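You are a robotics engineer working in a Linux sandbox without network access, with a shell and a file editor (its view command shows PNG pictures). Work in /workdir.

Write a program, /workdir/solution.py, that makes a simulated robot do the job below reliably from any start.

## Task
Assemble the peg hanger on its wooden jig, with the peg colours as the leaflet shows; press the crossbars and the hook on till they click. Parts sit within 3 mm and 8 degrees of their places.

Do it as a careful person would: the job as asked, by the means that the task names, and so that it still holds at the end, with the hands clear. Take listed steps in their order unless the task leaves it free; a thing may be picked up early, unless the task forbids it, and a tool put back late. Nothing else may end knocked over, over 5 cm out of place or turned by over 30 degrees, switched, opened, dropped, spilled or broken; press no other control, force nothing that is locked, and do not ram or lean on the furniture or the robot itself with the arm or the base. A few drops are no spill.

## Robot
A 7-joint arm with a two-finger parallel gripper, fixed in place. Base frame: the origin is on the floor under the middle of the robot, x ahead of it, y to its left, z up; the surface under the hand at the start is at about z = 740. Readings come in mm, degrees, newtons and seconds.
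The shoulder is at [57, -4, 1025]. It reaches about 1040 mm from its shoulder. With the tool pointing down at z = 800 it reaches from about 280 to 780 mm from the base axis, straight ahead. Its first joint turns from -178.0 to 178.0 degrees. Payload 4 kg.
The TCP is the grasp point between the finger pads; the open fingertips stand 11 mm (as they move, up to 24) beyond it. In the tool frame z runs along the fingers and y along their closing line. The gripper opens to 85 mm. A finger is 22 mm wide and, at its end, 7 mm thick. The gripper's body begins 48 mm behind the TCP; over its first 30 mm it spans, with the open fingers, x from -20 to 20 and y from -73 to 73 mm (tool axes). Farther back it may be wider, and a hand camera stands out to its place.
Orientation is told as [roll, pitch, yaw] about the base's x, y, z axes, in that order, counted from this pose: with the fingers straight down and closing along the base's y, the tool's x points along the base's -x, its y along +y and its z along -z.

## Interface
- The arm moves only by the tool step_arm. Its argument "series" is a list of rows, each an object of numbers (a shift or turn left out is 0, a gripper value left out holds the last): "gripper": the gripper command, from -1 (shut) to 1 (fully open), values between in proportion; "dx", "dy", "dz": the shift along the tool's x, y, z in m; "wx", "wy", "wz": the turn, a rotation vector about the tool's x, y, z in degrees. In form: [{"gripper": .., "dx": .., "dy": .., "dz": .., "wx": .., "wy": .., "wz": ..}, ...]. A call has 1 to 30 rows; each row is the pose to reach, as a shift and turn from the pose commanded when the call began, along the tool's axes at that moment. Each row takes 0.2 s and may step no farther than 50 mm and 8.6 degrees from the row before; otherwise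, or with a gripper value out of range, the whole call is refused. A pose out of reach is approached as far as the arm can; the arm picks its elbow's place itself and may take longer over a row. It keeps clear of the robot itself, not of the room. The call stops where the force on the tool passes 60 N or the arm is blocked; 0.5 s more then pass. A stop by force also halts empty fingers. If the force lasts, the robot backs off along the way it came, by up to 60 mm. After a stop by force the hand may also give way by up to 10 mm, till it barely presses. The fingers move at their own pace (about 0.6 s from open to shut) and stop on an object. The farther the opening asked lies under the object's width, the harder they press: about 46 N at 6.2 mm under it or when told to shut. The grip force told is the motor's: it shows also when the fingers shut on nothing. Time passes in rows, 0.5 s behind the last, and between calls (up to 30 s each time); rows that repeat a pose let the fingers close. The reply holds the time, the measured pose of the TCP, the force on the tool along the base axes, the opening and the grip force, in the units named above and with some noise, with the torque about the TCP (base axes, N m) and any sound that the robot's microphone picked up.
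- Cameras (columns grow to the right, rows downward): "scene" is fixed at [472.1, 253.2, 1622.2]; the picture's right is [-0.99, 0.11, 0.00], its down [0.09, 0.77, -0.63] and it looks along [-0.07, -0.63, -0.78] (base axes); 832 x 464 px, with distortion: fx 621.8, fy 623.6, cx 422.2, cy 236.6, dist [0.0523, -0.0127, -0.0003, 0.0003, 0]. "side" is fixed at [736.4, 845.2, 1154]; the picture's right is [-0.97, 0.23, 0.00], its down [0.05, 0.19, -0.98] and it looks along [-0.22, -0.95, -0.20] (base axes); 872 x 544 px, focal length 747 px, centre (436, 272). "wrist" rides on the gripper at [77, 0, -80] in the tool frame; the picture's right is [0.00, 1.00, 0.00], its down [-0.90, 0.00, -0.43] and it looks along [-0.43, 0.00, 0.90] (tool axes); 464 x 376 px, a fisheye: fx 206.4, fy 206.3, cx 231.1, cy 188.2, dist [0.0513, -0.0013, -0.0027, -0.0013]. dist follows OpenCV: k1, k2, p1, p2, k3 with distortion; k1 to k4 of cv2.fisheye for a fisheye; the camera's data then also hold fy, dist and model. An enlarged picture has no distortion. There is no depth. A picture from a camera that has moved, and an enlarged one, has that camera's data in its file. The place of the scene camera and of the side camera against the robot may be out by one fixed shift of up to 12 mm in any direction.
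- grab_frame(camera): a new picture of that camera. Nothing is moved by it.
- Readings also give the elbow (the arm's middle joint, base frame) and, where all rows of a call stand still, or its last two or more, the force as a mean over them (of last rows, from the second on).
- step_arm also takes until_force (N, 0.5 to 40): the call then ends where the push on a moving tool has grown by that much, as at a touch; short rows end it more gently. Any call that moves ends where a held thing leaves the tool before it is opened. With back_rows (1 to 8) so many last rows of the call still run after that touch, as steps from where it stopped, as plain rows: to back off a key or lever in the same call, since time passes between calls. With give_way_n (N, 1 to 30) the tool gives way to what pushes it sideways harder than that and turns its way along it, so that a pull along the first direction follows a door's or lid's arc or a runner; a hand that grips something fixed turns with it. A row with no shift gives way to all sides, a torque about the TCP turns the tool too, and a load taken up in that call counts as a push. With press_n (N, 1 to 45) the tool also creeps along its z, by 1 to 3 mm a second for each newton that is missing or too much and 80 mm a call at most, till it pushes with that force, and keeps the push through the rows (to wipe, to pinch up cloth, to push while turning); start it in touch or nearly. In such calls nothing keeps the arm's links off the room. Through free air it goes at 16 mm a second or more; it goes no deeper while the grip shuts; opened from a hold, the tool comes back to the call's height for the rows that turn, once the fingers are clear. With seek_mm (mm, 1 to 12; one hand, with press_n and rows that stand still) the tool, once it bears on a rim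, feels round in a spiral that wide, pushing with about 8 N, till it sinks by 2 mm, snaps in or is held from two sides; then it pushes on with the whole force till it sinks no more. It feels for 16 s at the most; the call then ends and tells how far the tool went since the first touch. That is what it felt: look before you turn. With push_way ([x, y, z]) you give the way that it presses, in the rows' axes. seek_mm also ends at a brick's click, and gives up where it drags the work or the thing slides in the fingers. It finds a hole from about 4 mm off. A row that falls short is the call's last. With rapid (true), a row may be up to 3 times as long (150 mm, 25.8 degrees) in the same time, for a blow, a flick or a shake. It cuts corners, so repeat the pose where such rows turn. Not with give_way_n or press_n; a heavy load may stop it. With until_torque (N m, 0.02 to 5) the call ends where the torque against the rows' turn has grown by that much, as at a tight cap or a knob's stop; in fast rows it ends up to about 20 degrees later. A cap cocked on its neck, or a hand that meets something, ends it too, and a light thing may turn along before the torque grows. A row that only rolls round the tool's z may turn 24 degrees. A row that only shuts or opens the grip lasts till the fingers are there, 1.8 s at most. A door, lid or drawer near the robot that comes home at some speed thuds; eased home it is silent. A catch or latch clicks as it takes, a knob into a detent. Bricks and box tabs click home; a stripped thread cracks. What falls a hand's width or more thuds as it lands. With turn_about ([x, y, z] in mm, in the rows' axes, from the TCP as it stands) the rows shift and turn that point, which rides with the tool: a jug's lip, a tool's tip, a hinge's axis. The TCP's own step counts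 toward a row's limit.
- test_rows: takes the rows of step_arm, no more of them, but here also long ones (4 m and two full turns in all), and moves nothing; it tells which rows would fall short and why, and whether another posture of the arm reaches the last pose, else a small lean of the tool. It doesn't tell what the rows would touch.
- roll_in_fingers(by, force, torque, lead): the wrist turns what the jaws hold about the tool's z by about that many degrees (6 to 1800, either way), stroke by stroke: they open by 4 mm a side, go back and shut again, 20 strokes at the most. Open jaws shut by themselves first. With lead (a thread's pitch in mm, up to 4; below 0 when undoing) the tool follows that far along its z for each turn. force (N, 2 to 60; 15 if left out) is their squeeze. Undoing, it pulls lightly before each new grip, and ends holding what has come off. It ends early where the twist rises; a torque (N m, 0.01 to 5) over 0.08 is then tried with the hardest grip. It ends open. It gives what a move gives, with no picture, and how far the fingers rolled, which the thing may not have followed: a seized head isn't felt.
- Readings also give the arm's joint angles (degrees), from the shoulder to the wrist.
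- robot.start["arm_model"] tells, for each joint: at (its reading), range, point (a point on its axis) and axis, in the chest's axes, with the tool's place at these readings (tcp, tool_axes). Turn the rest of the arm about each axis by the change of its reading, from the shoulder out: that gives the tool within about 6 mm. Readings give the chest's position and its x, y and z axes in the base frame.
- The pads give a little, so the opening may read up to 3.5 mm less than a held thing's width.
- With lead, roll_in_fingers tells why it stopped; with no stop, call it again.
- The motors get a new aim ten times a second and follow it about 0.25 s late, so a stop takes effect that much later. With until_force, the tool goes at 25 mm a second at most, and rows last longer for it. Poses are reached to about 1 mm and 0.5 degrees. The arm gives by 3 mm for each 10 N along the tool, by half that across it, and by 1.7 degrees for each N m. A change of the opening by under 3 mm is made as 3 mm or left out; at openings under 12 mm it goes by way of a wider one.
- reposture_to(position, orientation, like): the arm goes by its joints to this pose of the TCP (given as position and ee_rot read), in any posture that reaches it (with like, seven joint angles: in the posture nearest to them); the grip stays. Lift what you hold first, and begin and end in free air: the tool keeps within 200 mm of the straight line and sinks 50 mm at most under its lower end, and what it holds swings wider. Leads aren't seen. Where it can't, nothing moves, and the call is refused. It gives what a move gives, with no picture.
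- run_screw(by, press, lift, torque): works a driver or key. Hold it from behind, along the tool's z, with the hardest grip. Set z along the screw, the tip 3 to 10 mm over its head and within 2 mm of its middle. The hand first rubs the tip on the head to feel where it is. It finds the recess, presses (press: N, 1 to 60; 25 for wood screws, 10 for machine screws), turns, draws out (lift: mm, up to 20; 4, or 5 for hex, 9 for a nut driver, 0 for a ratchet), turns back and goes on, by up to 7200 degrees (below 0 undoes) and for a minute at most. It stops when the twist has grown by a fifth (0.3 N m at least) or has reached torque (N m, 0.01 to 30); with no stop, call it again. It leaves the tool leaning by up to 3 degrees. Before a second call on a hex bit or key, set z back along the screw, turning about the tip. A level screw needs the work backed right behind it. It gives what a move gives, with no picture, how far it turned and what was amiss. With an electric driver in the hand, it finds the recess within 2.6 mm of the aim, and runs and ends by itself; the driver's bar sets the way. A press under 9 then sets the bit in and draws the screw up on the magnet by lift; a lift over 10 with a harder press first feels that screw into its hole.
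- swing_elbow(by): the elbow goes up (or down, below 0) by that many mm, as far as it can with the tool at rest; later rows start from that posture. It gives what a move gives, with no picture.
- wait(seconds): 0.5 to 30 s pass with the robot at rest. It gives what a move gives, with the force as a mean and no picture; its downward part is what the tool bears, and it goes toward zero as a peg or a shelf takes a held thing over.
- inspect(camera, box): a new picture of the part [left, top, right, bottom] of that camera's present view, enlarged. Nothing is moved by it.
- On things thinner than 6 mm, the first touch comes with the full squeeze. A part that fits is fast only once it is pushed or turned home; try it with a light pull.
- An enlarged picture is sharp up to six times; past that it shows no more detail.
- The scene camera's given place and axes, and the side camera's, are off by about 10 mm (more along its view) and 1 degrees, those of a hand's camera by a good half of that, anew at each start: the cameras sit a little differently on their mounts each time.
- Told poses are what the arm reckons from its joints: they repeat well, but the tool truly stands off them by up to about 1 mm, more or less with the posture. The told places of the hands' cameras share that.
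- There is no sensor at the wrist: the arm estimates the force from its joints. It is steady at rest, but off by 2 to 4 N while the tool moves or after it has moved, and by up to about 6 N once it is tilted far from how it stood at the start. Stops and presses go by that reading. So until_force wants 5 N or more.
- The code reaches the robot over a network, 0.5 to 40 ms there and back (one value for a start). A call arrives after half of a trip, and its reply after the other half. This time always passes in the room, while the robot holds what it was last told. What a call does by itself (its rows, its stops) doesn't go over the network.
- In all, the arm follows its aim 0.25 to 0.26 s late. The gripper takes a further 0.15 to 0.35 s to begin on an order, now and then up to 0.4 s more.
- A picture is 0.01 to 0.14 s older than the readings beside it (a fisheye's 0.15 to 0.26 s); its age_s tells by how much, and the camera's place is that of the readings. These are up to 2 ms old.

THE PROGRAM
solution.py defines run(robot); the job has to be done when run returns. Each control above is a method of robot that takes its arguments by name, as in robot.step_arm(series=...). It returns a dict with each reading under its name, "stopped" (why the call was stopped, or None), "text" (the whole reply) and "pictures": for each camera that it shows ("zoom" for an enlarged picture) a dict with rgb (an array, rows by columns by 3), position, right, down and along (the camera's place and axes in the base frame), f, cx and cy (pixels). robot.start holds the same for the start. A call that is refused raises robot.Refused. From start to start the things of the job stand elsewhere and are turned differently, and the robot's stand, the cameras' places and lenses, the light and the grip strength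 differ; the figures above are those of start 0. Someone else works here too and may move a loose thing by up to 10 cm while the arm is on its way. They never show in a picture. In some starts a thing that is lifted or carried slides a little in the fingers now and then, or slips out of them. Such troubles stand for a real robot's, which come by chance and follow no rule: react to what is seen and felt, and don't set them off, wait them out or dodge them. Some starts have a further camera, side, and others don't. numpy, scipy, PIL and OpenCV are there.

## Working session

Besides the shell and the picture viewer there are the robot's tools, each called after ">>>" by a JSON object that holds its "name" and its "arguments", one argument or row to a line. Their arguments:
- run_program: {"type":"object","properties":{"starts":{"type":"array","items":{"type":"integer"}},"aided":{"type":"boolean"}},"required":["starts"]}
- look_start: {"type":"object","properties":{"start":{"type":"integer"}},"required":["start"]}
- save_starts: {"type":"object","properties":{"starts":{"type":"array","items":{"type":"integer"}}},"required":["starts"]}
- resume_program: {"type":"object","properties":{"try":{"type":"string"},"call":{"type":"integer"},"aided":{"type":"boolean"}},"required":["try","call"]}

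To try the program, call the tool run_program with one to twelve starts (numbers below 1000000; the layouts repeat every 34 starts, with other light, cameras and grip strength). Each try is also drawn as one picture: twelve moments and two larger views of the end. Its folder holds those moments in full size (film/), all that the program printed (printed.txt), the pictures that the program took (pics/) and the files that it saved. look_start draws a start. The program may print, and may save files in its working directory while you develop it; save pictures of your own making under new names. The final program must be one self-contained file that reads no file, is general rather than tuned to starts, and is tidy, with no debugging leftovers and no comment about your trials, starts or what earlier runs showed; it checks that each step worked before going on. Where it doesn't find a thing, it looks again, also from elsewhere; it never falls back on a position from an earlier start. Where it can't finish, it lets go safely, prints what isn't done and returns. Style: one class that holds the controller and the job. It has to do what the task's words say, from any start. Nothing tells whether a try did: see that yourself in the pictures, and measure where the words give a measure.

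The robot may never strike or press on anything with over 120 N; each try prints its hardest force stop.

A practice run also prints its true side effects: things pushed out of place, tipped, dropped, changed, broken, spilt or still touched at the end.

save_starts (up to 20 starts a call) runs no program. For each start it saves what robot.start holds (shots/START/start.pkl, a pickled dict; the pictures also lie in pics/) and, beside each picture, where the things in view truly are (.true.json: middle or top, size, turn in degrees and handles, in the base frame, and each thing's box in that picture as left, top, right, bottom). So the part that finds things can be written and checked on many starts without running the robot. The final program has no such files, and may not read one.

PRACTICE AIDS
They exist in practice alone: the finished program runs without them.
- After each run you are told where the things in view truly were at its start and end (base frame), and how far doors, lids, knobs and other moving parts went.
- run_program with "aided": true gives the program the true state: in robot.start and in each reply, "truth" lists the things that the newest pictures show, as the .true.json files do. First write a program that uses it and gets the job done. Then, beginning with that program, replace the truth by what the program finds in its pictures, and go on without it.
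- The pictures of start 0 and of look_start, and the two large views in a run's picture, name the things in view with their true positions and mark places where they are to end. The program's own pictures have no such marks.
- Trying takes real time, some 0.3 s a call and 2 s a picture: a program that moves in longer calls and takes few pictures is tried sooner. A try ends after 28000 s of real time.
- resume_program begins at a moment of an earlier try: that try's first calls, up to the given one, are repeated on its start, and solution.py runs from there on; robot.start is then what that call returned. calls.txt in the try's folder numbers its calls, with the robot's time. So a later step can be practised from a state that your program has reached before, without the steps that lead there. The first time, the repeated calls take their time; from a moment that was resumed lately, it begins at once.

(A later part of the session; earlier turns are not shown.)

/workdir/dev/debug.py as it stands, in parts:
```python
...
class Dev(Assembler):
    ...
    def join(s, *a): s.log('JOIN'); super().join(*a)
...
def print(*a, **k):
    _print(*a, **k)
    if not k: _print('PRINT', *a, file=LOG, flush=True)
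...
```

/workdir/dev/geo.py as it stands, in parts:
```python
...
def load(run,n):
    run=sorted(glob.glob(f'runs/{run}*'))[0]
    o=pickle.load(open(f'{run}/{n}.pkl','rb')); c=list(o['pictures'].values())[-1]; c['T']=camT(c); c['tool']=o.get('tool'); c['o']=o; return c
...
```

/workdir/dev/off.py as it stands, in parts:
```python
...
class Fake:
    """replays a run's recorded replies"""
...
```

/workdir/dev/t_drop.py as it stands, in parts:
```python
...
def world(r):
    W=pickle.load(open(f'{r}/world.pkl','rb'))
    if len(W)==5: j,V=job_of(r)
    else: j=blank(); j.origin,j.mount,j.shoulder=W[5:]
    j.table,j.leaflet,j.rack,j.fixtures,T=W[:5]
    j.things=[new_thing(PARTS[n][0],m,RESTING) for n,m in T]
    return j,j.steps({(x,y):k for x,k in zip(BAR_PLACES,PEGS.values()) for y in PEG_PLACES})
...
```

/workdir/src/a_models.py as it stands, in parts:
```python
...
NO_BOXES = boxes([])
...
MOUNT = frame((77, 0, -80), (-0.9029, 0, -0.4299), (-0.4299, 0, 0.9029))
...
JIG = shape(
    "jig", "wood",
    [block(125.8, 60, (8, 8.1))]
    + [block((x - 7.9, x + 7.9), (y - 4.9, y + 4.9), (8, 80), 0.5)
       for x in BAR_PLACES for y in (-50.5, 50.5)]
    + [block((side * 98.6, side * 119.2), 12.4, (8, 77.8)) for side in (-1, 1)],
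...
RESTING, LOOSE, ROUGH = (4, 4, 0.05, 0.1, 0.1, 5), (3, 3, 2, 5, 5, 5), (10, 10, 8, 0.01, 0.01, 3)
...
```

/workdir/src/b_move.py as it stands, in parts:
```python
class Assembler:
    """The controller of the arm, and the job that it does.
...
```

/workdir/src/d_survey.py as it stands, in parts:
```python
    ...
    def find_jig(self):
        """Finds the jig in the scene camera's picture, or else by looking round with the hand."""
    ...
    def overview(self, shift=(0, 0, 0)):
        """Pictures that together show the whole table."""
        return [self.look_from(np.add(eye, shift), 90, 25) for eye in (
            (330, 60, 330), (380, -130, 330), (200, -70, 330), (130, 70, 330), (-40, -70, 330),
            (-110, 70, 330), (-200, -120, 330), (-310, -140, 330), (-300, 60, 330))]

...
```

```bash
cd /workdir && ls && wc -l src/* && cat src/d_survey.py
```

```text
dev
pics
runs
shots
solution.py
src
start0
v
  495 src/a_models.py
  189 src/b_move.py
  237 src/c_see.py
  238 src/d_survey.py
  155 src/e_plan.py
  500 src/f_handle.py
    4 src/z_end.py
 1818 total

    # ------------------------------------------------------------------------------ surveying

    def look_from(self, eye, heading, lean, points=None):
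        """Takes the camera to a place and looks at the points, or else at all that lies below."""
        for less in range(0, 30, 5):
            tool = pose(turn=Z * heading) @ TOOL_DOWN @ pose(turn=Y * (lean - less))
            tool[:3, 3] = eye - apply(tool, MOUNT[:3, 3])
            if self.posture(tool).bend > 28 and self.posture(tool).twist < 100:
                break
        tool, walls = self.drawn_in(tool), self.fixtures.get("walls", NO_BOXES)
        while gap(moved(tool, self.body(85)), walls) < 20:
            tool = pose(10 * unit((Y * 100 - tool[:3, 3]) * (1, 1, 0))) @ tool
        self.travel(tool, None if self.held else 85)
        if points is None:
            points = (self.tool @ MOUNT)[:3, 3] * (1, 1, 0) + grid((-190, 190), (-190, 190), [0])
        return self.look(points)

    def move_frame(self, m):
        self.origin, self.tool, self.aim = self.origin @ m, inv(m) @ self.tool, inv(m) @ self.aim

    def spot_jig(self, view, area):
        """Moves the frame to the jig if the view shows it."""
        view.rgb = view.rgb * white_balance(view.rgb)
        self.screen([view], NO_BOXES)
        volume = self.evidence([view], "wood", area)
        score, m = self.best_match(JIG, volume, area, self.turns_of(JIG))
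        if score < 0.45:
            return False
        m[2, 3] = 0
        if (apply(inv(self.origin), self.shoulder) - m[:3, 3]) @ m[:3, 1] < 0:
            m = m @ pose(turn=Z * 180)
        self.move_frame(m)
        return True

    def measure_jig(self):
        """Looks at the jig from close by and calibrates the hand camera on it."""
        self.fixtures["leaflet"] = boxes([block(300, (-20, 0), (0, 320))], pose(Y * -70, X * 30))
        if self.awkward() or not self.reaches(self.tool):
            self.straighten(HOME)
        view = self.look_from((0, 60, 380), 90, 15, grid((-200, 200), (-140, 140), [0]))
        self.balance = self.balance * white_balance(view.rgb)
        if not self.spot_jig(view, space((-250, -200, 8), (250, 200, 8), (2.5, 2.5, 5))):
            return False
        self.fixtures["jig"] = JIG_BOXES
        views = [self.look_from(*stance, JIG.points) for stance in (
            ((0, 10, 310), 90, 15), ((-15, 20, 240), 0, 25), ((-95, 20, 225), 0, -12),
            ((0, -30, 235), 90, 0), ((95, 20, 225), 180, -12), ((15, 20, 240), 180, 25))]
        results = []
        for nearer in (0, 18, -18):  # The camera's place is least sure along its view.
            self.mount = MOUNT @ pose(Z * nearer)
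            m, support = self.fit(JIG, np.eye(4), views, ROUGH, NO_BOXES, 30, calibrate=True)
            results.append((support, m, self.mount))
        support, m, self.mount = max(results, key=lambda result: result[0])
        self.move_frame(m)
        return support > 0.6

    def find_jig(self):
        """Finds the jig in the scene camera's picture, or else by looking round with the hand."""
        around = space((-300, -950, 8), (950, 950, 8), (5, 5, 5))
        for bearing in (None, -45, 0, 45, -90, 90):
            self.move_frame(inv(self.origin) @ pose(Z * TABLE_HEIGHT))
            self.fixtures, self.things, self.rack, self.mount = {}, [], None, MOUNT
            if bearing is None:
                view = self.view_of(self.robot.start["pictures"]["scene"], on_hand=False)
            else:
                tool = pose(turn=Z * bearing) @ LOOKOUT
                self.straighten(tool)
                view = self.look(apply(tool, grid((-300, 100), (-350, 350), [350])))
            if self.spot_jig(view, around) and self.measure_jig():
                return
        raise Trouble("the jig is not to be seen")

    def overview(self, shift=(0, 0, 0)):
        """Pictures that together show the whole table."""
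        return [self.look_from(np.add(eye, shift), 90, 25) for eye in (
            (330, 60, 330), (380, -130, 330), (200, -70, 330), (130, 70, 330), (-40, -70, 330),
            (-110, 70, 330), (-200, -120, 330), (-310, -140, 330), (-300, 60, 330))]

    def find_table(self, views):
        """Measures the table top; walls stand along its far side and its right end."""
        area = space((-520, -400, 0), (640, 260, 0), (4, 4, 4))
        top = self.evidence(views, "brown", area)[0] > 0.5
        columns, rows = (np.flatnonzero(top.mean(axis) > 0.16) for axis in (0, 1))
        if min(len(columns), len(rows)) < 60:
            raise Trouble("the table cannot be made out")
        self.table = apply(area.origin, [(4 * columns[k], 4 * rows[k], 0) for k in (0, -1)])[:, :2]
        x, y = self.table[0]
        self.fixtures["walls"] = boxes([block((x - 100, x), 1500, (0, 900)),
                                        block(1500, (y - 100, y), (0, 900))])

    def find_leaflet(self, views):
        area = space((-420, -260, 4), (420, -40, 4), (3, 3, 4))
        turns = [(pose(turn=Z * yaw) @ LEAFLET.rests[0], 0) for yaw in range(-20, 21)]
        score, m = self.best_match(LEAFLET, self.evidence(views, "white", area), area, turns)
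        if score < 0.4:
            raise Trouble("the leaflet is not to be seen")
        m[2, 3] = 0
        self.leaflet = self.fit(LEAFLET, m, views, (10, 6, 0.01, 1, 0.01, 2), JIG_BOXES, 12)[0]
        stand = self.leaflet @ pose(turn=X * -30)
        self.fixtures["leaflet"] = np.vstack([
            boxes([block(212, (-30, 1), (0, 308))], self.leaflet),
            boxes([block(212, (-190, -30), (0, 40)), block(212, (-190, -90), (0, 150))], stand)])

    def read_leaflet(self):
        """The peg colours of the leaflet's view from above, by crossbar and by hole."""
        places = list(itertools.product(BAR_PLACES, PEG_PLACES))
        marks = apply(self.leaflet, [PANEL_MIDDLE + PANEL_SCALE * np.array([x, 0, -y])
                                     for x, y in places])
        for shift in ((0, 0, 0), (60, 20, 20), (-60, 20, 20)):
            view = self.look_from(marks.mean(0) + (0, 90, 200) + shift, 90, 35, marks)
            maps = [cv2.blur(self.coloured(view, colour), (5, 5)) for colour in PEGS]
            to_camera, readings = inv(self.camera_of(view)), []
            for offset in grid(range(-12, 13), [0], range(-8, 9)):
                spots = self.pixels(view, apply(to_camera, marks + self.leaflet[:3, :3] @ offset))
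                columns, rows = np.clip(spots, 0, np.array(maps[0].shape[::-1]) - 1).astype(int).T
                readings.append(np.array([image[rows, columns] for image in maps]))
            reading = max(readings, key=lambda shares: shares.max(0).sum())
            if reading.max(0).min() > 0.3 and (np.bincount(reading.argmax(0)) == 4).all():
                return dict(zip(places, (list(PEGS.values())[k] for k in reading.argmax(0))))
        raise Trouble("the leaflet cannot be read")

    def find_rack(self, views):
        area = space((*self.table[0], 70), (*self.table[1], 70))
        self.screen(views, self.fixtures["leaflet"])
        volume = self.evidence(views, "pegs", area)
        turns = [(pose(turn=Z * yaw), 0) for yaw in range(-90, 90, 2)]
        score, m = self.best_match(RACK, volume, area, turns)
        if score < 0.5:
            raise Trouble("the rack is not to be seen")
        self.rack = self.fit(RACK, m, views, RESTING, JIG_BOXES)[0]
        self.fixtures["rack"] = moved(self.rack, RACK_BOXES)

    def missing(self, kind):
        parts = [part for thing in self.things for part in (thing, *thing.kind.riders)]
        return PARTS[kind.name][1] - sum(part.kind.name == kind.name for part in parts)

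    def forget(self, thing):
        self.things = [other for other in self.things if other is not thing]

    def floor_under(self, point):
        plates = [(JIG_BOXES[6], 8), (self.fixtures["rack"][0], 6)]
        return max([0] + [height for box, height in plates
                          if (abs(box[2:4] @ (point - box[0])) < box[1, :2]).all()])

    def identify(self, kind, guess, views):
        """Measures a thing from a rough pose; gives it with the support that the views lend it."""
        screens = self.obstacles()
        m, support = max((self.fit(kind, guess @ variant, views, LOOSE, screens)
                          for variant in kind.variants), key=lambda result: result[1])
        flat = rested(kind, m, self.floor_under(apply(m, kind.middle)))
        if norm(apply(flat, kind.on) - apply(m, kind.on), axis=1).max() < 5:
            flat, flat_support = self.fit(kind, flat, views, RESTING, screens, 3)
            if flat_support > 0.7 * support:
                return new_thing(kind, flat, RESTING), support
        return new_thing(kind, m, LOOSE), support

    def close_ups(self, point):
        """Enlarged pictures of a place from three sides."""
        eyes = point * (1, 1, 0) + [(-90, -30, 310), (90, -30, 310), (0, 130, 290)]
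        eyes[:, 1] = np.clip(eyes[:, 1], -130, 220)
        return [self.look_from(eye, 90, 25, point + CORNERS * 60) for eye in eyes]

    def search(self, kind, views, wary=True):
        """Adds the missing things of a kind; where the views leave doubt, it looks closer.

        A wary search shuns the leaflet and known things of the same colour; the next one looks
        on top of them.
        """
        area = space((*self.table[0], 3), (*self.table[1] + (170, 50), 111 if wary else 171))
        leaflet, colour = self.fixtures["leaflet"][:1], kind.colour
        scenery = [leaflet if wary else NO_BOXES]
        if kind is CROSSBAR:
            colour = colour if wary else "grey"
            floor = boxes([block(1500, (self.table[1, 1], 1500), (-20, -10))])
            scenery = [leaflet, floor, self.fixtures["walls"]]
        doubted, ruled_out = [], NO_BOXES
        for _ in range(self.missing(kind) + 8):
            if not self.missing(kind):
                return
            alike = [moved(thing.pose, thing.kind.boxes) for thing in self.things
                     if thing is not self.held
                     and (thing.kind.colour == kind.colour or thing.kind.riders)]
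            self.screen(views, self.obstacles(), np.vstack(scenery + alike * wary))
            volume = self.evidence(views, colour, area)
            volume *= np.pad(plan_view(ruled_out, area)[1:-1, 1:-1] == 0, 1)
            for leans in ((0,), LEANS):
                score, m = self.best_match(kind, volume, area, self.turns_of(kind, leans))
                if score > 0.75:
                    break
            if score < 0.3:
                break
            thing, support = self.identify(kind, m, views)
            own, point = boxes(kind.solids, thing.pose), middle_of(thing)
            found = (support > 0.4 and abs(gap(own, np.vstack([self.obstacles(), TABLE]))) < 9
                     and all(gap(own, other) > -4 for other in alike))
            unsure = thing.spread is LOOSE if found else wary and score > 0.6
            if unsure and len(doubted) < 4 and all(norm(point - p) > 50 for p in doubted):
                doubted.append(point)
                views = views + self.close_ups(point)
            elif found:
                self.things.append(thing)
            else:
                ruled_out = np.vstack([ruled_out, grown(own, 5)])
        if wary and not kind.drop:
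            self.search(kind, views, wary=False)

    def find_parts(self, views):
        """Finds all parts that are neither seated nor in the hand."""
        self.things = [thing for thing in self.things if thing.seated or thing is self.held]
        for socket in SOCKETS:
            m = self.rack @ pose(socket)
            support, peg = max(((self.fit(peg, m, views, STANDING, self.obstacles(), 2)[1], peg)
                                for peg in PEGS.values()), key=lambda result: result[0])
            if support > 0.4 and self.missing(peg):
                self.things.append(new_thing(peg, m, RESTING))
        for kind, _ in PARTS.values():
            self.search(kind, views)

    def survey(self):
        """Looks over the whole table, from other places too if something is not found."""
        for shift in ((0, 0, 0), (45, 35, -30), (-50, -30, -15)):
            views = self.overview(shift)
            self.screen(views, NO_BOXES)
            try:
                if self.rack is None:
                    self.find_table(views)
                self.find_leaflet(views)
                if self.rack is None:
                    self.find_rack(views)
            except Trouble as trouble:
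                print(trouble)
                continue
            self.find_parts(views)
            if not any(self.missing(kind) for kind, _ in PARTS.values()):
                return
        if self.rack is None:
            raise Trouble("the workplace cannot be made out")
```

```bash
cd /workdir && cat dev/off.py && cat dev/ev.sh && ls tries 2>/dev/null | tail -20; ls | head -50
```

```text
import sys,pickle,glob,time,json,os
exec(compile(''.join(open(f).read() for f in sorted(glob.glob('src/*.py'))),'src','exec'))
np.set_printoptions(suppress=True,linewidth=200,precision=2)
sys.path.insert(0,'dev'); from geo import tile
def job_of(run):
    s=int(run.split('start')[1])%34
    j=Assembler(SimpleNamespace(start=pickle.load(open(f'shots/{s}/start.pkl','rb'))))
    j.origin,j.mount,j.shoulder,V,j.tool=pickle.load(open(f'{run}/survey.pkl','rb'))
    for v in V: v.rgb=v.rgb.astype(np.float32)
    j.fixtures['jig']=JIG_BOXES
    return j,V
def overlay(j,kind,m,v,screens=NO_BOXES,im=None):
    if im is None: im=v.rgb[:,:,::-1].clip(0,255).astype(np.uint8).copy()
    p,s,n=j.outline(kind,m,v,screens)
    if len(s):
        o,g=j.edges(v,kind.colour,s,n,3)
        for (x,y),gg in zip(s,g&(abs(o)<1.5)): cv2.circle(im,(int(round(x)),int(round(y))),0 if gg else 1,(0,255,0) if gg else (255,0,255),-1)
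    return im
def records(run):
    out=[]
    with open(f'{run}/rec.pkl','rb') as f:
        while True:
            try: out.append(pickle.load(f))
            except EOFError: return out
def toolpose(t):
    m=pose(t['position']); m[:3,:3]=Rotation.from_euler('xyz',t['ee_rot'],degrees=True).as_matrix(); return m@TOOL_DOWN
def fits_of(run):
    out={}
    with open(glob.glob(f'runs/{run}*')[0]+'/fits.pkl','rb') as f:
        while True:
            try: n,name,guess,v,bal,spread,screens,reach,axes,mount=pickle.load(f)
            except EOFError: return out
            v=SimpleNamespace(**v); v.rgb=cv2.imdecode(v.rgb,1)*bal
            out[n]=SimpleNamespace(name=name,guess=guess,view=v,spread=spread,screens=screens,reach=reach,axes=axes,mount=mount)
def blank():
    return Assembler(SimpleNamespace(start=pickle.load(open('shots/0/start.pkl','rb'))))
def replay(run):
    """job with the run's world, and a function giving the view of an inspect call"""
    d=glob.glob(f'runs/{run}*')[0]; W=pickle.load(open(d+'/world.pkl','rb')); j=blank(); j.origin,j.mount,j.shoulder=W[5:]
    j.table,j.leaflet,j.rack,j.fixtures,T=W[:5]; j.things=[new_thing(PARTS[n][0],m,RESTING) for n,m in T]; R=records(d)
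    first=next(o for n,k,o in R if n=='inspect'); j.balance=white_balance(cv2.imdecode(first['pictures']['zoom']['rgb'],1).astype(np.float32))
    def view(n):
        assert R[n][0]=='inspect',R[n][0]
        j.note(next(o for nm,k,o in R[n::-1] if nm!='inspect')); p=R[n][2]['pictures']['zoom']
        return j.view_of(dict(p,rgb=cv2.imdecode(p['rgb'],1)))
    return j,view,R
def load_snap(path):
    ns=dict(globals()); exec(open('dev/debug.py').read().split('class Dev(')[0],ns)
    j=blank(); vars(j).update(ns['Unpk'](open(path,'rb')).load()); R=records(os.path.dirname(path))
    def view(n):
        assert R[n][0]=='inspect',R[n][0]
        j.note(next(o for nm,k,o in R[n::-1] if nm!='inspect')); p=R[n][2]['pictures']['zoom']
        return j.view_of(dict(p,rgb=cv2.imdecode(p['rgb'],1)))
    return j,view,R
def brief(t): return f'{t.kind.name} {apply(t.pose,t.kind.middle).round()} z{t.pose[:3,2].round(1)} y{t.pose[:3,1].round(1)} {"R" if t.spread is RESTING else "L"}'
class Fake:
    """replays a run's recorded replies"""
    class Refused(Exception): pass
    def __init__(s,run):
        s.R=records(run); s.i=0; s.start=s.dec(s.R[0][2])
    @staticmethod
    def dec(o):
        o=dict(o); o['pictures']={k:dict(p,rgb=cv2.imdecode(p['rgb'],1)) for k,p in o.get('pictures',{}).items()}; return o
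    def __getattr__(s,name):
        def call(**kw):
            s.i+=1; assert s.R[s.i][0]==name,(s.i,name,s.R[s.i][0]); return s.dec(s.R[s.i][2])
        return call
class Grab(Exception): pass
def jig_views(run):
    class J(Assembler):
        def fit(s,kind,guess,views,*a,**k): s.views=views; raise Grab
    j=J(Fake(run))
    try: j.find_jig()
    except Grab: pass
    j.__class__=Assembler
    return j,j.views
#!/bin/bash
# events of a run
grep -E "PRINT|SHOVE|JOIN|PUT_BACK|found|PICK|STRAIGHTEN" runs/$1*/log.txt | sed 's/ site / /; s/ side / s/; s/ tilt / t/; s/ cost / c/' | grep -vE "PICK (red|yellow|blue) peg \[[^]]* 6\]\[-?0 -?0 " | cut -c1-${2:-150}
dev
pics
runs
shots
solution.py
src
start0
v
```

```bash
cd /workdir && cat src/c_see.py
```

```text
    # ------------------------------------------------------------------------------ seeing

    def view_of(self, picture, on_hand=True):
        """A picture with its camera; a hand picture keeps the pose of the tool instead."""
        camera = inv(self.origin) @ frame(picture["position"], picture["down"], picture["along"])
        view = SimpleNamespace(rgb=picture["rgb"] * self.balance, f=picture["f"], maps={},
                               centre=np.array([picture["cx"], picture["cy"]]), camera=camera,
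                               tool=None, opening=self.opening)
        if on_hand:
            view.tool = camera @ inv(MOUNT)
            view.tool[:3, 3] = self.tool[:3, 3]
        return view

    def camera_of(self, view):
        return view.camera if view.tool is None else view.tool @ self.mount

    @staticmethod
    def pixels(view, seen):
        """Where points given in the camera's frame fall in the picture."""
        return seen[..., :2] / np.maximum(seen[..., 2:], 1) * view.f + view.centre

    @staticmethod
    def coloured(view, colour):
        if colour not in view.maps:
            view.maps[colour] = colour_map(view.rgb, colour)
        return view.maps[colour]

    def look(self, points, margin=8.0):
        """An enlarged hand picture that takes in these points and a margin round them."""
        lens = self.robot.start["pictures"]["wrist"]
        height, width = lens["rgb"].shape[:2]
        points = (np.asarray(points)[:, None] + CORNERS * margin).reshape(-1, 3)
        seen = apply(inv(self.tool @ self.mount), points)
        off_axis = np.maximum(norm(seen[:, :2], axis=1), 1e-6)
        theta = np.minimum(np.arctan2(off_axis, seen[:, 2]), np.radians(50))
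        spots = seen[:, :2] * (lens["f"] * theta * (1 + lens["dist"][0] * theta ** 2)
                               / off_axis)[:, None] + (lens["cx"], lens["cy"])
        middle, half = (spots.min(0) + spots.max(0)) / 2, np.maximum(np.ptp(spots, axis=0) / 2, 30)
        box = np.clip([*(middle - half), *(middle + half)], 0, [width, height] * 2)
        reply = self.robot.inspect(camera="wrist", box=[int(v) for v in box])
        return self.view_of(reply["pictures"]["zoom"])

    def outline(self, kind, m, view, screens):
        """Points on the thing's visible outline, their pixels and their outward directions."""
        camera = self.camera_of(view)
        to_camera = inv(camera) @ m
        pieces = []
        for solid in kind.solids:
            points, seen = solid.points, apply(to_camera, solid.points)
            if seen[:, 2].min() < 20:
                continue
            spots = self.pixels(view, seen)
            order = cv2.convexHull(spots.astype(np.float32), returnPoints=False)[:, 0]
            sides = np.roll(spots[order], -1, 0) - spots[order]
            lengths = norm(sides, axis=1) + 1e-9
            outward = sides[:, ::-1] * (1, -1) / lengths[:, None]
            marks = np.arange(1.0, lengths.sum(), max(4.0, lengths.sum() / 400))
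            side = np.searchsorted(np.cumsum(lengths), marks)
            if kind.top_edges_only:
                axis = abs(m[2, :3]).argmax()
                on_top = (points[order, axis] - solid.place[axis, 3]) * m[2, axis] > 0
                wanted = (on_top & np.roll(on_top, -1))[side]
                marks, side = marks[wanted], side[wanted]
            share = ((marks - np.cumsum(lengths)[side]) / lengths[side] + 1)[:, None]
            samples = points[order][side] * (1 - share) + points[np.roll(order, -1)][side] * share
            pieces.append((samples, outward[side], outward, (outward * spots[order]).sum(1)))
        if not pieces:
            return np.zeros((0, 3)), np.zeros((0, 2)), np.zeros((0, 2))
        points, normals = (np.vstack([piece[k] for piece in pieces]) for k in (0, 1))
        spots = self.pixels(view, apply(to_camera, points))
        outer = np.all([((spots + 2 * normals) @ outward.T - offsets).max(1) > 0
                        for _, _, outward, offsets in pieces], axis=0)
        rims = apply(to_camera, kind.rims)
        near = (np.diff(norm(rims, axis=2))[:, 0] > 0.04) & (abs(m[2, 1]) < 0.7)
        ways = np.diff(self.pixels(view, rims[near]), axis=1)[:, 0]
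        points = np.vstack([points[outer], kind.rims[near, 0]])
        normals = np.vstack([normals[outer], ways / norm(ways, axis=1, keepdims=True)])
        spots = self.pixels(view, apply(to_camera, points))
        keep = ((spots > 4) & (spots < np.array(view.rgb.shape[1::-1]) - 5)).all(1)
        if view.tool is not None:
            screens = np.vstack([screens, moved(view.tool, finger_boxes(view.opening))])
            _, y, z = apply(inv(view.tool) @ m, points).T  # Between the fingers it is too dark.
            keep &= (abs(y) > view.opening / 2 + 4) | (z > tip_reach(view.opening) - 10)
        screens = np.vstack([screens, moved(m, kind.boxes[len(kind.solids):])])
        eye, places = camera[:3, 3], apply(m, points)
        keep &= (1 - free_share(eye, places, screens)) * norm(places - eye, axis=1) < 2.5
        if kind is CROSSBAR:  # White doesn't show in front of the leaflet.
            leaflet = grown(self.fixtures["leaflet"][:1], 6)
            keep &= free_share(eye, eye + 5 * (places - eye), leaflet) == 1
        return points[keep], spots[keep], normals[keep]

    def edges(self, view, colour, spots, normals, reach):
        """Looks across an outline for the edge where the colour ends; gives offset and success."""
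        steps = np.arange(-reach - 4, reach + 4.1, 0.5, dtype=np.float32)
        across = spots[:, None] + normals[:, None] * steps[:, None]
        along = (normals[:, ::-1] * (1, -1))[:, None]

        def profile(image):
            return sum(cv2.remap(image, (across + k * along).astype(np.float32), None,
                                 cv2.INTER_LINEAR, borderMode=cv2.BORDER_REPLICATE)
                       for k in (-1.5, 0, 1.5)) / 3

        slope = 2 * norm(gaussian_filter1d(profile(view.rgb), 1.6, axis=1, order=1), axis=2)
        share = profile(self.coloured(view, colour))
        drop = share[:, 2:-14] - share[:, 14:-2]
        before, peak, after = slope[:, 7:-9], slope[:, 8:-8], slope[:, 9:-7]
        is_edge = (peak >= before) & (peak > after) & (peak > 3) & (drop > 0.15)
        merit = is_edge * np.sqrt(peak) * drop * (1 - 0.5 * abs(steps[8:-8]) / reach)
        best = np.arange(len(spots)), merit.argmax(1)
        bend = np.minimum(before[best] - 2 * peak[best] + after[best], -1e-6)
        return steps[8:-8][best[1]] + (before[best] - after[best]) / (4 * bend), merit[best] > 0

    def fit(self, kind, guess, views, spread, screens, reach=5.0, axes=np.eye(4), calibrate=False):
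        """Fits the thing's outline to the views; gives its pose and how well they bear it out.

        That support is the share of the outline that lies on edges, in the weakest direction.
        spread tells how far the guess may be off, in shifts and turns along the given axes.
        With calibrate, the camera's place on the hand is fitted too.
        """
        local, mount = inv(axes) @ guess, self.mount
        pivot = apply(local, kind.middle)
        spread = np.array([*spread, 0.3] + [6, 6, 6, 0.7, 0.7, 0.7] * calibrate, float)

        def place(x):
            if calibrate:
                self.mount = mount @ pose(x[7:10], x[10:])
            return axes @ nudged(local, x, pivot)

        def misses(x, found):
            m = place(x)
            return np.concatenate([
                ((self.pixels(view, apply(inv(self.camera_of(view)) @ m, points)) - targets)
                 * normals).sum(1) + x[6] for view, points, targets, normals, _ in found])

        x, support = np.zeros(len(spread)), 0.0
        for span in np.geomspace(reach, 0.6, 3 + int(np.log2(reach))):
            m, found, total = place(x), [], 2 * np.eye(2)
            for view in views:
                points, spots, normals = self.outline(kind, m, view, screens)
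                if len(points) < 8:
                    continue
                scale = view.f / np.median(apply(inv(self.camera_of(view)) @ m, points)[:, 2])
                offsets, good = self.edges(view, kind.colour, spots, normals,
                                           int(max(3, span * scale)))
                targets = spots + normals * offsets[:, None]
                found.append((view, points[good], targets[good], normals[good],
                              np.full(good.sum(), max(scale, 2.5))))
                total += normals.T @ normals
            if sum(len(entry[1]) for entry in found) < 15:
                return place(np.zeros(len(spread))), 0.0
            scales = np.concatenate([entry[4] for entry in found])
            for width in (span / 2, span / 4, span / 4):
                miss = misses(x, found)
                slopes = np.column_stack([(misses(x + 0.01 * step, found) - miss) / 0.01
                                          for step in np.eye(len(x))])
                weights = 1 / (1 + (miss / scales / width) ** 2) / (0.4 * scales) ** 2
                x -= np.linalg.solve((slopes.T * weights) @ slopes + np.diag(spread ** -2),
                                     (slopes.T * weights) @ miss + x / spread ** 2)
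            borne = np.vstack([entry[3] for entry in found])[abs(misses(x, found)) < 0.5 * scales]
            support = np.linalg.eigvals(inv(total) @ (borne.T @ borne + 1.3 * np.eye(2))).real.min()
        return place(x), support

    def screen(self, views, screens, decoys=NO_BOXES):
        """Notes for each pixel the height below which the screens hide what lies there.

        Pixels that show a decoy, which has the colour that is sought, tell nothing at all.
        """
        for view in views:
            camera, size = self.camera_of(view), view.rgb.shape[1::-1]
            columns, rows = np.meshgrid(*(np.linspace(1, n - 2, n // 3) for n in size))
            rays = np.dstack([(np.dstack([columns, rows]) - view.centre) / view.f, rows * 0 + 1])
            eye, ends = camera[:3, 3], apply(camera, 3000 * rays.reshape(-1, 3))
            hand = NO_BOXES if view.tool is None else moved(view.tool, self.body(view.opening))
            shares = free_share(eye, ends, grown(np.vstack([screens, hand]), 1.5))
            heights = np.where(shares < 1, eye[2] + shares * (ends[:, 2] - eye[2]), -100)
            heights[free_share(eye, ends, grown(decoys, 1.5)) < 1] = 1000
            view.floor = cv2.resize(np.float32(heights.reshape(rows.shape)), size,
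                                    interpolation=cv2.INTER_NEAREST)

    def evidence(self, views, colour, area):
        """For each cell of an area, the share of the views reaching it that show that colour."""
        votes, voters = np.zeros((2, *area.size[::-1]), np.float32)
        for view in views:
            lens = np.array([[view.f, 0, view.centre[0]], [0, view.f, view.centre[1]], [0, 0, 1]])
            cells = lens @ (inv(self.camera_of(view)) @ area.origin)[:3] * (*area.step, 1)
            for level in range(area.size[2]):
                clear = np.float32(view.floor < area.origin[2, 3] + level * area.step[2] + 4)
                plane = np.column_stack([cells[:, :2], cells[:, 3] + level * cells[:, 2]])
                for layer, total in ((self.coloured(view, colour) * clear, votes), (clear, voters)):
                    total[level] += cv2.warpPerspective(
                        layer, plane, tuple(area.size[:2]),
                        flags=cv2.INTER_LINEAR | cv2.WARP_INVERSE_MAP)
        return votes / np.maximum(voters, min(len(views), 1.6))

    @staticmethod
    def best_match(kind, volume, area, turns):
        """The pose at which the thing's colour pattern fits the evidence best, and its score.

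        turns lists orientations, each with a handicap; lying on the table earns a small bonus.
        """
        cells = np.argwhere(volume > 0.55)[:, ::-1]
        cells = cells[::max(1, len(cells) // 30000)]
        limit = np.array(area.size) - 1

        def sample(spots):
            inside = np.clip(spots, 0, limit)
            return volume[inside[..., 2], inside[..., 1], inside[..., 0]]

        best = -1.0, None
        for turn, handicap in turns:
            on, off = (np.rint(apply(turn, points - kind.on[0]) / area.step).astype(int)
                       for points in (kind.on, kind.off))
            left = cells[sample(cells + on[1]) > 0.3]
            left = left[sample(left + on[-1]) > 0.2]
            if not len(left):
                continue
            scores = (sample(left[:, None] + on).mean(1) - 0.7 * sample(left[:, None] + off).mean(1)
                      - handicap)
            foot = left[:, 2] * area.step[2] + apply(turn, kind.points - kind.on[0])[:, 2].min()
            scores -= 0.06 * (foot > 9) + 0.03 * np.maximum(-foot - 4, 0)
            k = scores.argmax()
            if scores[k] > best[0]:
                best = scores[k], area.origin @ pose(left[k] * area.step) @ turn @ pose(-kind.on[0])
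        return best

    @staticmethod
    def turns_of(kind, leans=(0,)):
        """The orientations in which to search for a thing."""
        long_axis = np.eye(3)[np.ptp(kind.points, axis=0).argmax()]
        turns = []
        for rest in kind.rests if kind.small else kind.rests[:1]:
            hinge = unit(np.cross(apply(rest, long_axis), Z))
            for lean in leans if hinge.any() else (0,):
                turns += [(pose(turn=Z * yaw) @ pose(turn=hinge * lean) @ rest, 0.08 * (lean != 0))
                          for yaw in range(0, 360, 5)]
        return turns
```

```bash
cd /workdir && cat > /tmp/cal.py <<'E'
exec(open('dev/off.py').read())
for d in sorted(glob.glob('runs/05[2-9]*')+glob.glob('runs/04[6-9]*')):
    try: W=pickle.load(open(d+'/world.pkl','rb'))
    except Exception as e: continue
    o,m=W[5],W[6]; r=W[2]
    e=Rotation.from_matrix(o[:3,:3]).as_euler('xyz',degrees=True)
    dm=inv(MOUNT)@m
    print(d[5:],'origin',o[:3,3].round(1),e.round(2),'mount',dm[:3,3].round(1),Rotation.from_matrix(dm[:3,:3]).as_rotvec(degrees=True).round(2),'rack',r[:2,3].round(1),np.degrees(np.arctan2(r[1,0],r[0,0])).round(2))
E
python /tmp/cal.py
```

```text
046_start400 origin [ 431.5 -325.2  739.6] [ 0. -0. 45.] mount [ 0.6  3.9 -4.1] [ 0.42  0.4  -0.26] rack [-245.1   49.9] 0.05
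046_start401 origin [ 537.9 -431.4  739.8] [ 0.   -0.   44.91] mount [-2.1 -4.2 15.4] [-0.9  -0.28 -0.16] rack [-245.4   49.8] 0.03
046_start402 origin [ 466.5 -502.   740.2] [-0.   -0.   45.13] mount [-0.3 -4.2  2.2] [-0.23  0.29  0.13] rack [-245.    50.4] -0.12
046_start403 origin [ 536.9 -432.   739.8] [-0.    0.   44.93] mount [-0.1 -3.3 -1.2] [-0.24 -0.36  0.13] rack [-245.    49.9] -0.08
046_start404 origin [ 396.6 -501.4  740. ] [-0.   -0.01 44.9 ] mount [ 5.6 -3.2 -4.7] [0.54 0.82 0.18] rack [-244.6   49.2] 0.17
046_start405 origin [ 431.7 -466.5  739.6] [-0.    0.   44.91] mount [-1.1  0.8 -3.8] [ 0.41 -0.06 -0.17] rack [-245.2   49.8] 0.14
046_start406 origin [ 467.1 -502.   740.1] [-0.    0.01 45.12] mount [ 3.8 -0.2 24.2] [-0.1   0.34 -0.76] rack [-245.2   50.3] -0.02
046_start407 origin [ 501.4 -466.8  739. ] [ 0.    0.01 45.28] mount [-2.6  7.3  5.4] [-0.13 -0.05 -0.41] rack [-245.1   51.3] -0.27
048_start401 origin [ 537.9 -431.4  739.8] [ 0.   -0.   44.91] mount [-2.1 -4.2 15.4] [-0.9  -0.28 -0.16] rack [-245.4   49.8] 0.03
049_start401 origin [ 537.9 -431.4  739.8] [ 0.   -0.   44.91] mount [-2.1 -4.2 15.4] [-0.9  -0.28 -0.16] rack [-245.4   49.8] 0.03
058_start409 origin [ 431.8 -466.7  739.7] [-0.    0.   45.24] mount [ 4.6 -4.3 -1.5] [-0.15 -0.17  0.52] rack [-245.4   50.9] -0.3
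059_start416 origin [ 502.2 -325.1  739.7] [-0.   -0.   44.97] mount [ 1.7  2.2 -4.1] [ 0.04  0.38 -0.12] rack [-245.1   49.7] -0.0
059_start417 origin [ 432.3 -465.6  739.9] [ 0.   -0.   44.82] mount [ 0.8  2.2 -5.7] [-0.33 -0.11 -0.03] rack [-244.6   48.9] 0.3
059_start418 origin [ 431.6 -466.2  739.6] [ 0.   -0.   44.93] mount [-0.9  1.2 -2.9] [0.08 0.11 0.43] rack [-244.7   49.7] 0.13
059_start419 origin [ 467.  -430.6  739.8] [ 0.   -0.01 44.76] mount [-1.2  0.1 -1.2] [ 0.15 -0.1   0.37] rack [-244.7   49. ] 0.21
059_start420 origin [ 467.1 -502.1  739.6] [ 0.   -0.   44.84] mount [ 0.3 -3.   4.4] [-0.09  0.13  0.28] rack [-244.9   49.2] 0.1
059_start421 origin [ 431.4 -395.4  740.1] [ 0.    0.   45.14] mount [-5.  -6.3 -3.1] [ 0.21 -0.06  0.01] rack [-244.9   50.3] -0.02
059_start422 origin [ 431.1 -325.1  740. ] [ 0.  -0.  44.8] mount [1.7 0.6 2.9] [ 0.16 -0.14  0.84] rack [-244.8   49.3] 0.27
059_start423 origin [ 501.9 -394.4  740. ] [ 0.    0.01 46.31] mount [-2.3  1.9 -5.4] [ 0.11  0.26 -1.56] rack [-245.4   54.9] -2.33
059_start424 origin [ 501.1 -467.6  740.1] [-0.    0.01 45.11] mount [-5.5  3.8  5.2] [-0.11 -0.52  0.39] rack [-245.    50.6] -0.12
059_start425 origin [ 396.1 -431.   739.9] [ 0.   -0.   44.89] mount [-6.1 -8.7  7. ] [-0.46  0.26 -0.47] rack [-245.    49.6] 0.12
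059_start426 origin [ 325.4 -430.6  739.6] [ 0.01 -0.   44.94] mount [ 0.2  7.4 -0.1] [ 0.5   0.04 -0.51] rack [-244.9   49.3] 0.02
059_start427 origin [ 502.7 -395.7  739.9] [-0.   -0.   44.63] mount [  4.4   1.3 -13.5] [0.06 0.08 0.59] rack [-245.3   48. ] 0.51
```

```bash
cd /workdir && cat > /tmp/cal2.py <<'E'
exec(open('dev/off.py').read())
from concurrent.futures import ProcessPoolExecutor
def one(d):
    class J(Assembler):
        def fit(s,kind,guess,views,*a,**k):
            if not hasattr(s,'cal'): s.cal=views; s.o0=s.origin.copy()
            return Assembler.fit(s,kind,guess,views,*a,**k)
    j=J(Fake(d)); j.find_jig()
    # bring the calibration views into the present frame
    m=inv(j.o0)@j.origin
    for v in j.cal: v.tool=inv(m)@v.tool
    ov=j.overview()
    out=[d[5:]]
    def rep(m):
        o=j.origin@m; dm=inv(MOUNT)@j.mount
        return f"yaw {np.degrees(np.arctan2(o[1,0],o[0,0])):.2f} t{dm[:3,3].round(1)} r{Rotation.from_matrix(dm[:3,:3]).as_rotvec(degrees=True).round(2)}"
    out.append(rep(np.eye(4))); m0=j.mount
    m,s=Assembler.fit(j,JIG,np.eye(4),j.cal,ROUGH,NO_BOXES,4,calibrate=True); out.append('| again '+rep(m)+f' {s:.2f}')
    j.mount=m0
    m,s=Assembler.fit(j,JIG,np.eye(4),j.cal+[ov[k] for k in (2,3,5,6)],ROUGH,NO_BOXES,8,calibrate=True); out.append('| +ov '+rep(m)+f' {s:.2f}')
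    return ' '.join(out)
with ProcessPoolExecutor(4) as p:
    for r in p.map(one,sorted(glob.glob('runs/059*'))): print(r)
E
nproc; time python /tmp/cal2.py
```

```text
2
059_start416 yaw 44.97 t[ 1.7  2.2 -4.1] r[ 0.04  0.38 -0.12] | again yaw 44.97 t[ 1.7  2.2 -4.1] r[ 0.04  0.38 -0.12] 0.96 | +ov yaw 44.95 t[ 1.7  2.  -4.3] r[-0.03  0.38 -0.12] 0.89
059_start417 yaw 44.82 t[ 0.8  2.2 -5.7] r[-0.33 -0.11 -0.03] | again yaw 44.82 t[ 0.8  2.2 -5.7] r[-0.33 -0.11 -0.03] 0.96 | +ov yaw 45.14 t[ 0.4  2.2 -5.7] r[-0.31  0.04 -0.32] 0.95
059_start418 yaw 44.93 t[-0.9  1.2 -2.9] r[0.08 0.11 0.43] | again yaw 44.93 t[-0.9  1.2 -2.9] r[0.08 0.11 0.43] 0.97 | +ov yaw 44.96 t[-1.1  1.3 -2.9] r[0.09 0.14 0.39] 0.96
059_start419 yaw 44.76 t[-1.2  0.1 -1.2] r[ 0.15 -0.1   0.37] | again yaw 44.75 t[-1.1  0.1 -1.2] r[ 0.15 -0.1   0.37] 0.96 | +ov yaw 45.02 t[-1.4  0.1 -1.2] r[ 0.15 -0.01  0.12] 0.96
059_start420 yaw 44.84 t[ 0.3 -3.   4.4] r[-0.09  0.13  0.28] | again yaw 44.84 t[ 0.3 -3.   4.4] r[-0.09  0.12  0.28] 0.97 | +ov yaw 45.01 t[ 0.1 -3.1  4.2] r[-0.13  0.2   0.13] 0.95
059_start421 yaw 45.14 t[-5.  -6.3 -3.1] r[ 0.21 -0.06  0.01] | again yaw 45.14 t[-5.  -6.3 -3.1] r[ 0.21 -0.06  0.01] 0.95 | +ov yaw 45.07 t[-5.1 -6.3 -3.1] r[ 0.22 -0.05  0.09] 0.95
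059_start422 yaw 44.80 t[1.7 0.6 2.9] r[ 0.16 -0.14  0.84] | again yaw 44.79 t[1.7 0.6 2.9] r[ 0.16 -0.14  0.85] 0.96 | +ov yaw 44.95 t[1.5 0.7 2.9] r[ 0.18 -0.07  0.7 ] 0.96
059_start423 yaw 46.31 t[-2.3  1.9 -5.4] r[ 0.11  0.26 -1.56] | again yaw 46.33 t[-2.3  1.9 -5.3] r[ 0.1   0.27 -1.59] 0.92 | +ov yaw 45.05 t[-1.5  1.7 -5.2] r[ 0.11 -0.04 -0.31] 0.78
059_start424 yaw 45.11 t[-5.5  3.8  5.2] r[-0.11 -0.52  0.39] | again yaw 45.10 t[-5.5  3.8  5.2] r[-0.11 -0.52  0.4 ] 0.96 | +ov yaw 44.86 t[-5.4  3.7  5.1] r[-0.13 -0.56  0.64] 0.94
059_start425 yaw 44.89 t[-6.1 -8.7  7. ] r[-0.46  0.26 -0.47] | again yaw 44.90 t[-6.1 -8.7  7. ] r[-0.47  0.26 -0.48] 0.93 | +ov yaw 44.98 t[-6.3 -8.7  7. ] r[-0.44  0.31 -0.55] 0.92
059_start426 yaw 44.94 t[ 0.2  7.4 -0.1] r[ 0.5   0.04 -0.51] | again yaw 44.95 t[ 0.2  7.4 -0.1] r[ 0.5   0.04 -0.52] 0.98 | +ov yaw 45.09 t[ 0.1  7.5 -0. ] r[ 0.52  0.08 -0.66] 0.97
059_start427 yaw 44.63 t[  4.4   1.3 -13.5] r[0.06 0.08 0.59] | again yaw 44.62 t[  4.4   1.3 -13.5] r[0.06 0.08 0.6 ] 0.95 | +ov yaw 45.07 t[  4.    1.3 -13.6] r[0.04 0.23 0.17] 0.96
real	0m18.119s
user	0m33.640s
sys	0m1.074s
```

```bash
cd /workdir && bash dev/ev.sh 059_start420 200; ls runs/059_start420 | head -80
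```

```text
#33   found crossbar [175.3 0.4 0][-0 0 90]
#33   found crossbar [275.4 0.6 -0][-0 0 90.1]
#33   found crossbar [225.3 0.5 -0][-0 0 90.1]
#33   found spine [373.7 -5.3 0][-0 0 71.1]
#33   found hook [-246.9 -50.1 15.5][-86.2 -47 43]
#35 PICK spine [373.7 -5.3 0][-0 0 71.1] [0 0 5] w 16 s1 t4 0 0 c4 -> [0 0 70][0 0 0]
#53 PICK crossbar [275.4 0.6 -0][-0 0 90.1] [0 0 4] w 19 s1 t0 0 0 c0 -> [75 0 80][0 0 90]
#74 PICK crossbar [225.3 0.5 -0][-0 0 90.1] [0 0 4] w 19 s1 t0 0 0 c0 -> [0 0 80][0 0 90]
#95 PICK crossbar [175.3 0.4 0][-0 0 90] [50 0 4] w 19 s1 t0 0 0 c25 -> [-75 0 80][0 0 90]
PRINT the arm was stopped on its way (stopped in row 1: the held thing left the tool; the commanded pose is now the measured one)
#145   found hook [-247.1 -50.1 15.5][-86.3 -46.9 43]
#388 PICK hook [-247.1 -50.1 15.5][-86.3 -46.9 43] [0 0 10] w 16 s1 t0 0 10 c29 -> [216.1 71.9 9.5][-72.9 72.9 -66.8]
PRINT the fingers met something near the hook
#418   found hook [-247 -49.8 15.5][-86.3 -46.9 42.9]
#418 PICK hook [-247 -49.8 15.5][-86.3 -46.9 42.9] [0 0 10] w 16 s-1 t0 0 -10 c29 -> [283.1 54.2 9.5][-85.3 -49.3 45.1]
PRINT the fingers met something near the hook
#448   found hook [-247 -49.9 15.5][-86.3 -46.8 42.9]
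PRINT there is no way to take the hook
#473   found hook [-247.1 -50.1 15.5][-86.3 -46.8 42.9]
PRINT there is no way to take the hook
#498   found hook [-247.1 -50.1 15.5][-86.3 -46.9 42.9]
PRINT there is no way to take the hook
#523   found hook [-247.2 -50.1 15.5][-86.3 -46.8 42.9]
PRINT there is no way to take the hook
#548   found hook [-247.3 -50 15.5][-86.3 -46.8 42.9]
PRINT there is no way to take the hook
#573   found hook [-247 -50 15.5][-86.3 -46.8 42.9]
PRINT there is no way to take the hook
#598   found hook [-246.9 -50.1 15.5][-86.3 -46.8 42.9]
PRINT there is no way to take the hook
#623   found hook [-247.3 -50 15.5][-86.2 -46.9 43]
PRINT Not done: hook
PRINT calls 630 cpu 650 clock 1310.1
calls.txt
film
film.png
fit129.jpg
fit130.jpg
fit131.jpg
fit132.jpg
fit133.jpg
fit134.jpg
fit135.jpg
fit136.jpg
fit137.jpg
fit138.jpg
fit139.jpg
fit140.jpg
fit141.jpg
fit142.jpg
fit143.jpg
fit144.jpg
fit145.jpg
fit146.jpg
fit147.jpg
fit148.jpg
fit149.jpg
fit150.jpg
fit151.jpg
fit152.jpg
fit153.jpg
fit154.jpg
fit155.jpg
fit156.jpg
fit157.jpg
fit158.jpg
fit159.jpg
fit160.jpg
fit161.jpg
fit162.jpg
fit163.jpg
fit164.jpg
fit165.jpg
fit166.jpg
fit167.jpg
fit168.jpg
fit169.jpg
fit170.jpg
fit171.jpg
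fit172.jpg
fit173.jpg
fit174.jpg
fit175.jpg
fit176.jpg
fit177.jpg
fit178.jpg
fit179.jpg
fit180.jpg
fit181.jpg
fit182.jpg
fit183.jpg
fit184.jpg
fit185.jpg
fit186.jpg
fit187.jpg
fit188.jpg
fit189.jpg
fit190.jpg
fit191.jpg
fit192.jpg
fit193.jpg
fit194.jpg
fit195.jpg
fit196.jpg
fit197.jpg
fit198.jpg
fit199.jpg
fit200.jpg
fit201.jpg
fit254.jpg
fit63.jpg
fit64.jpg
fit65.jpg
```

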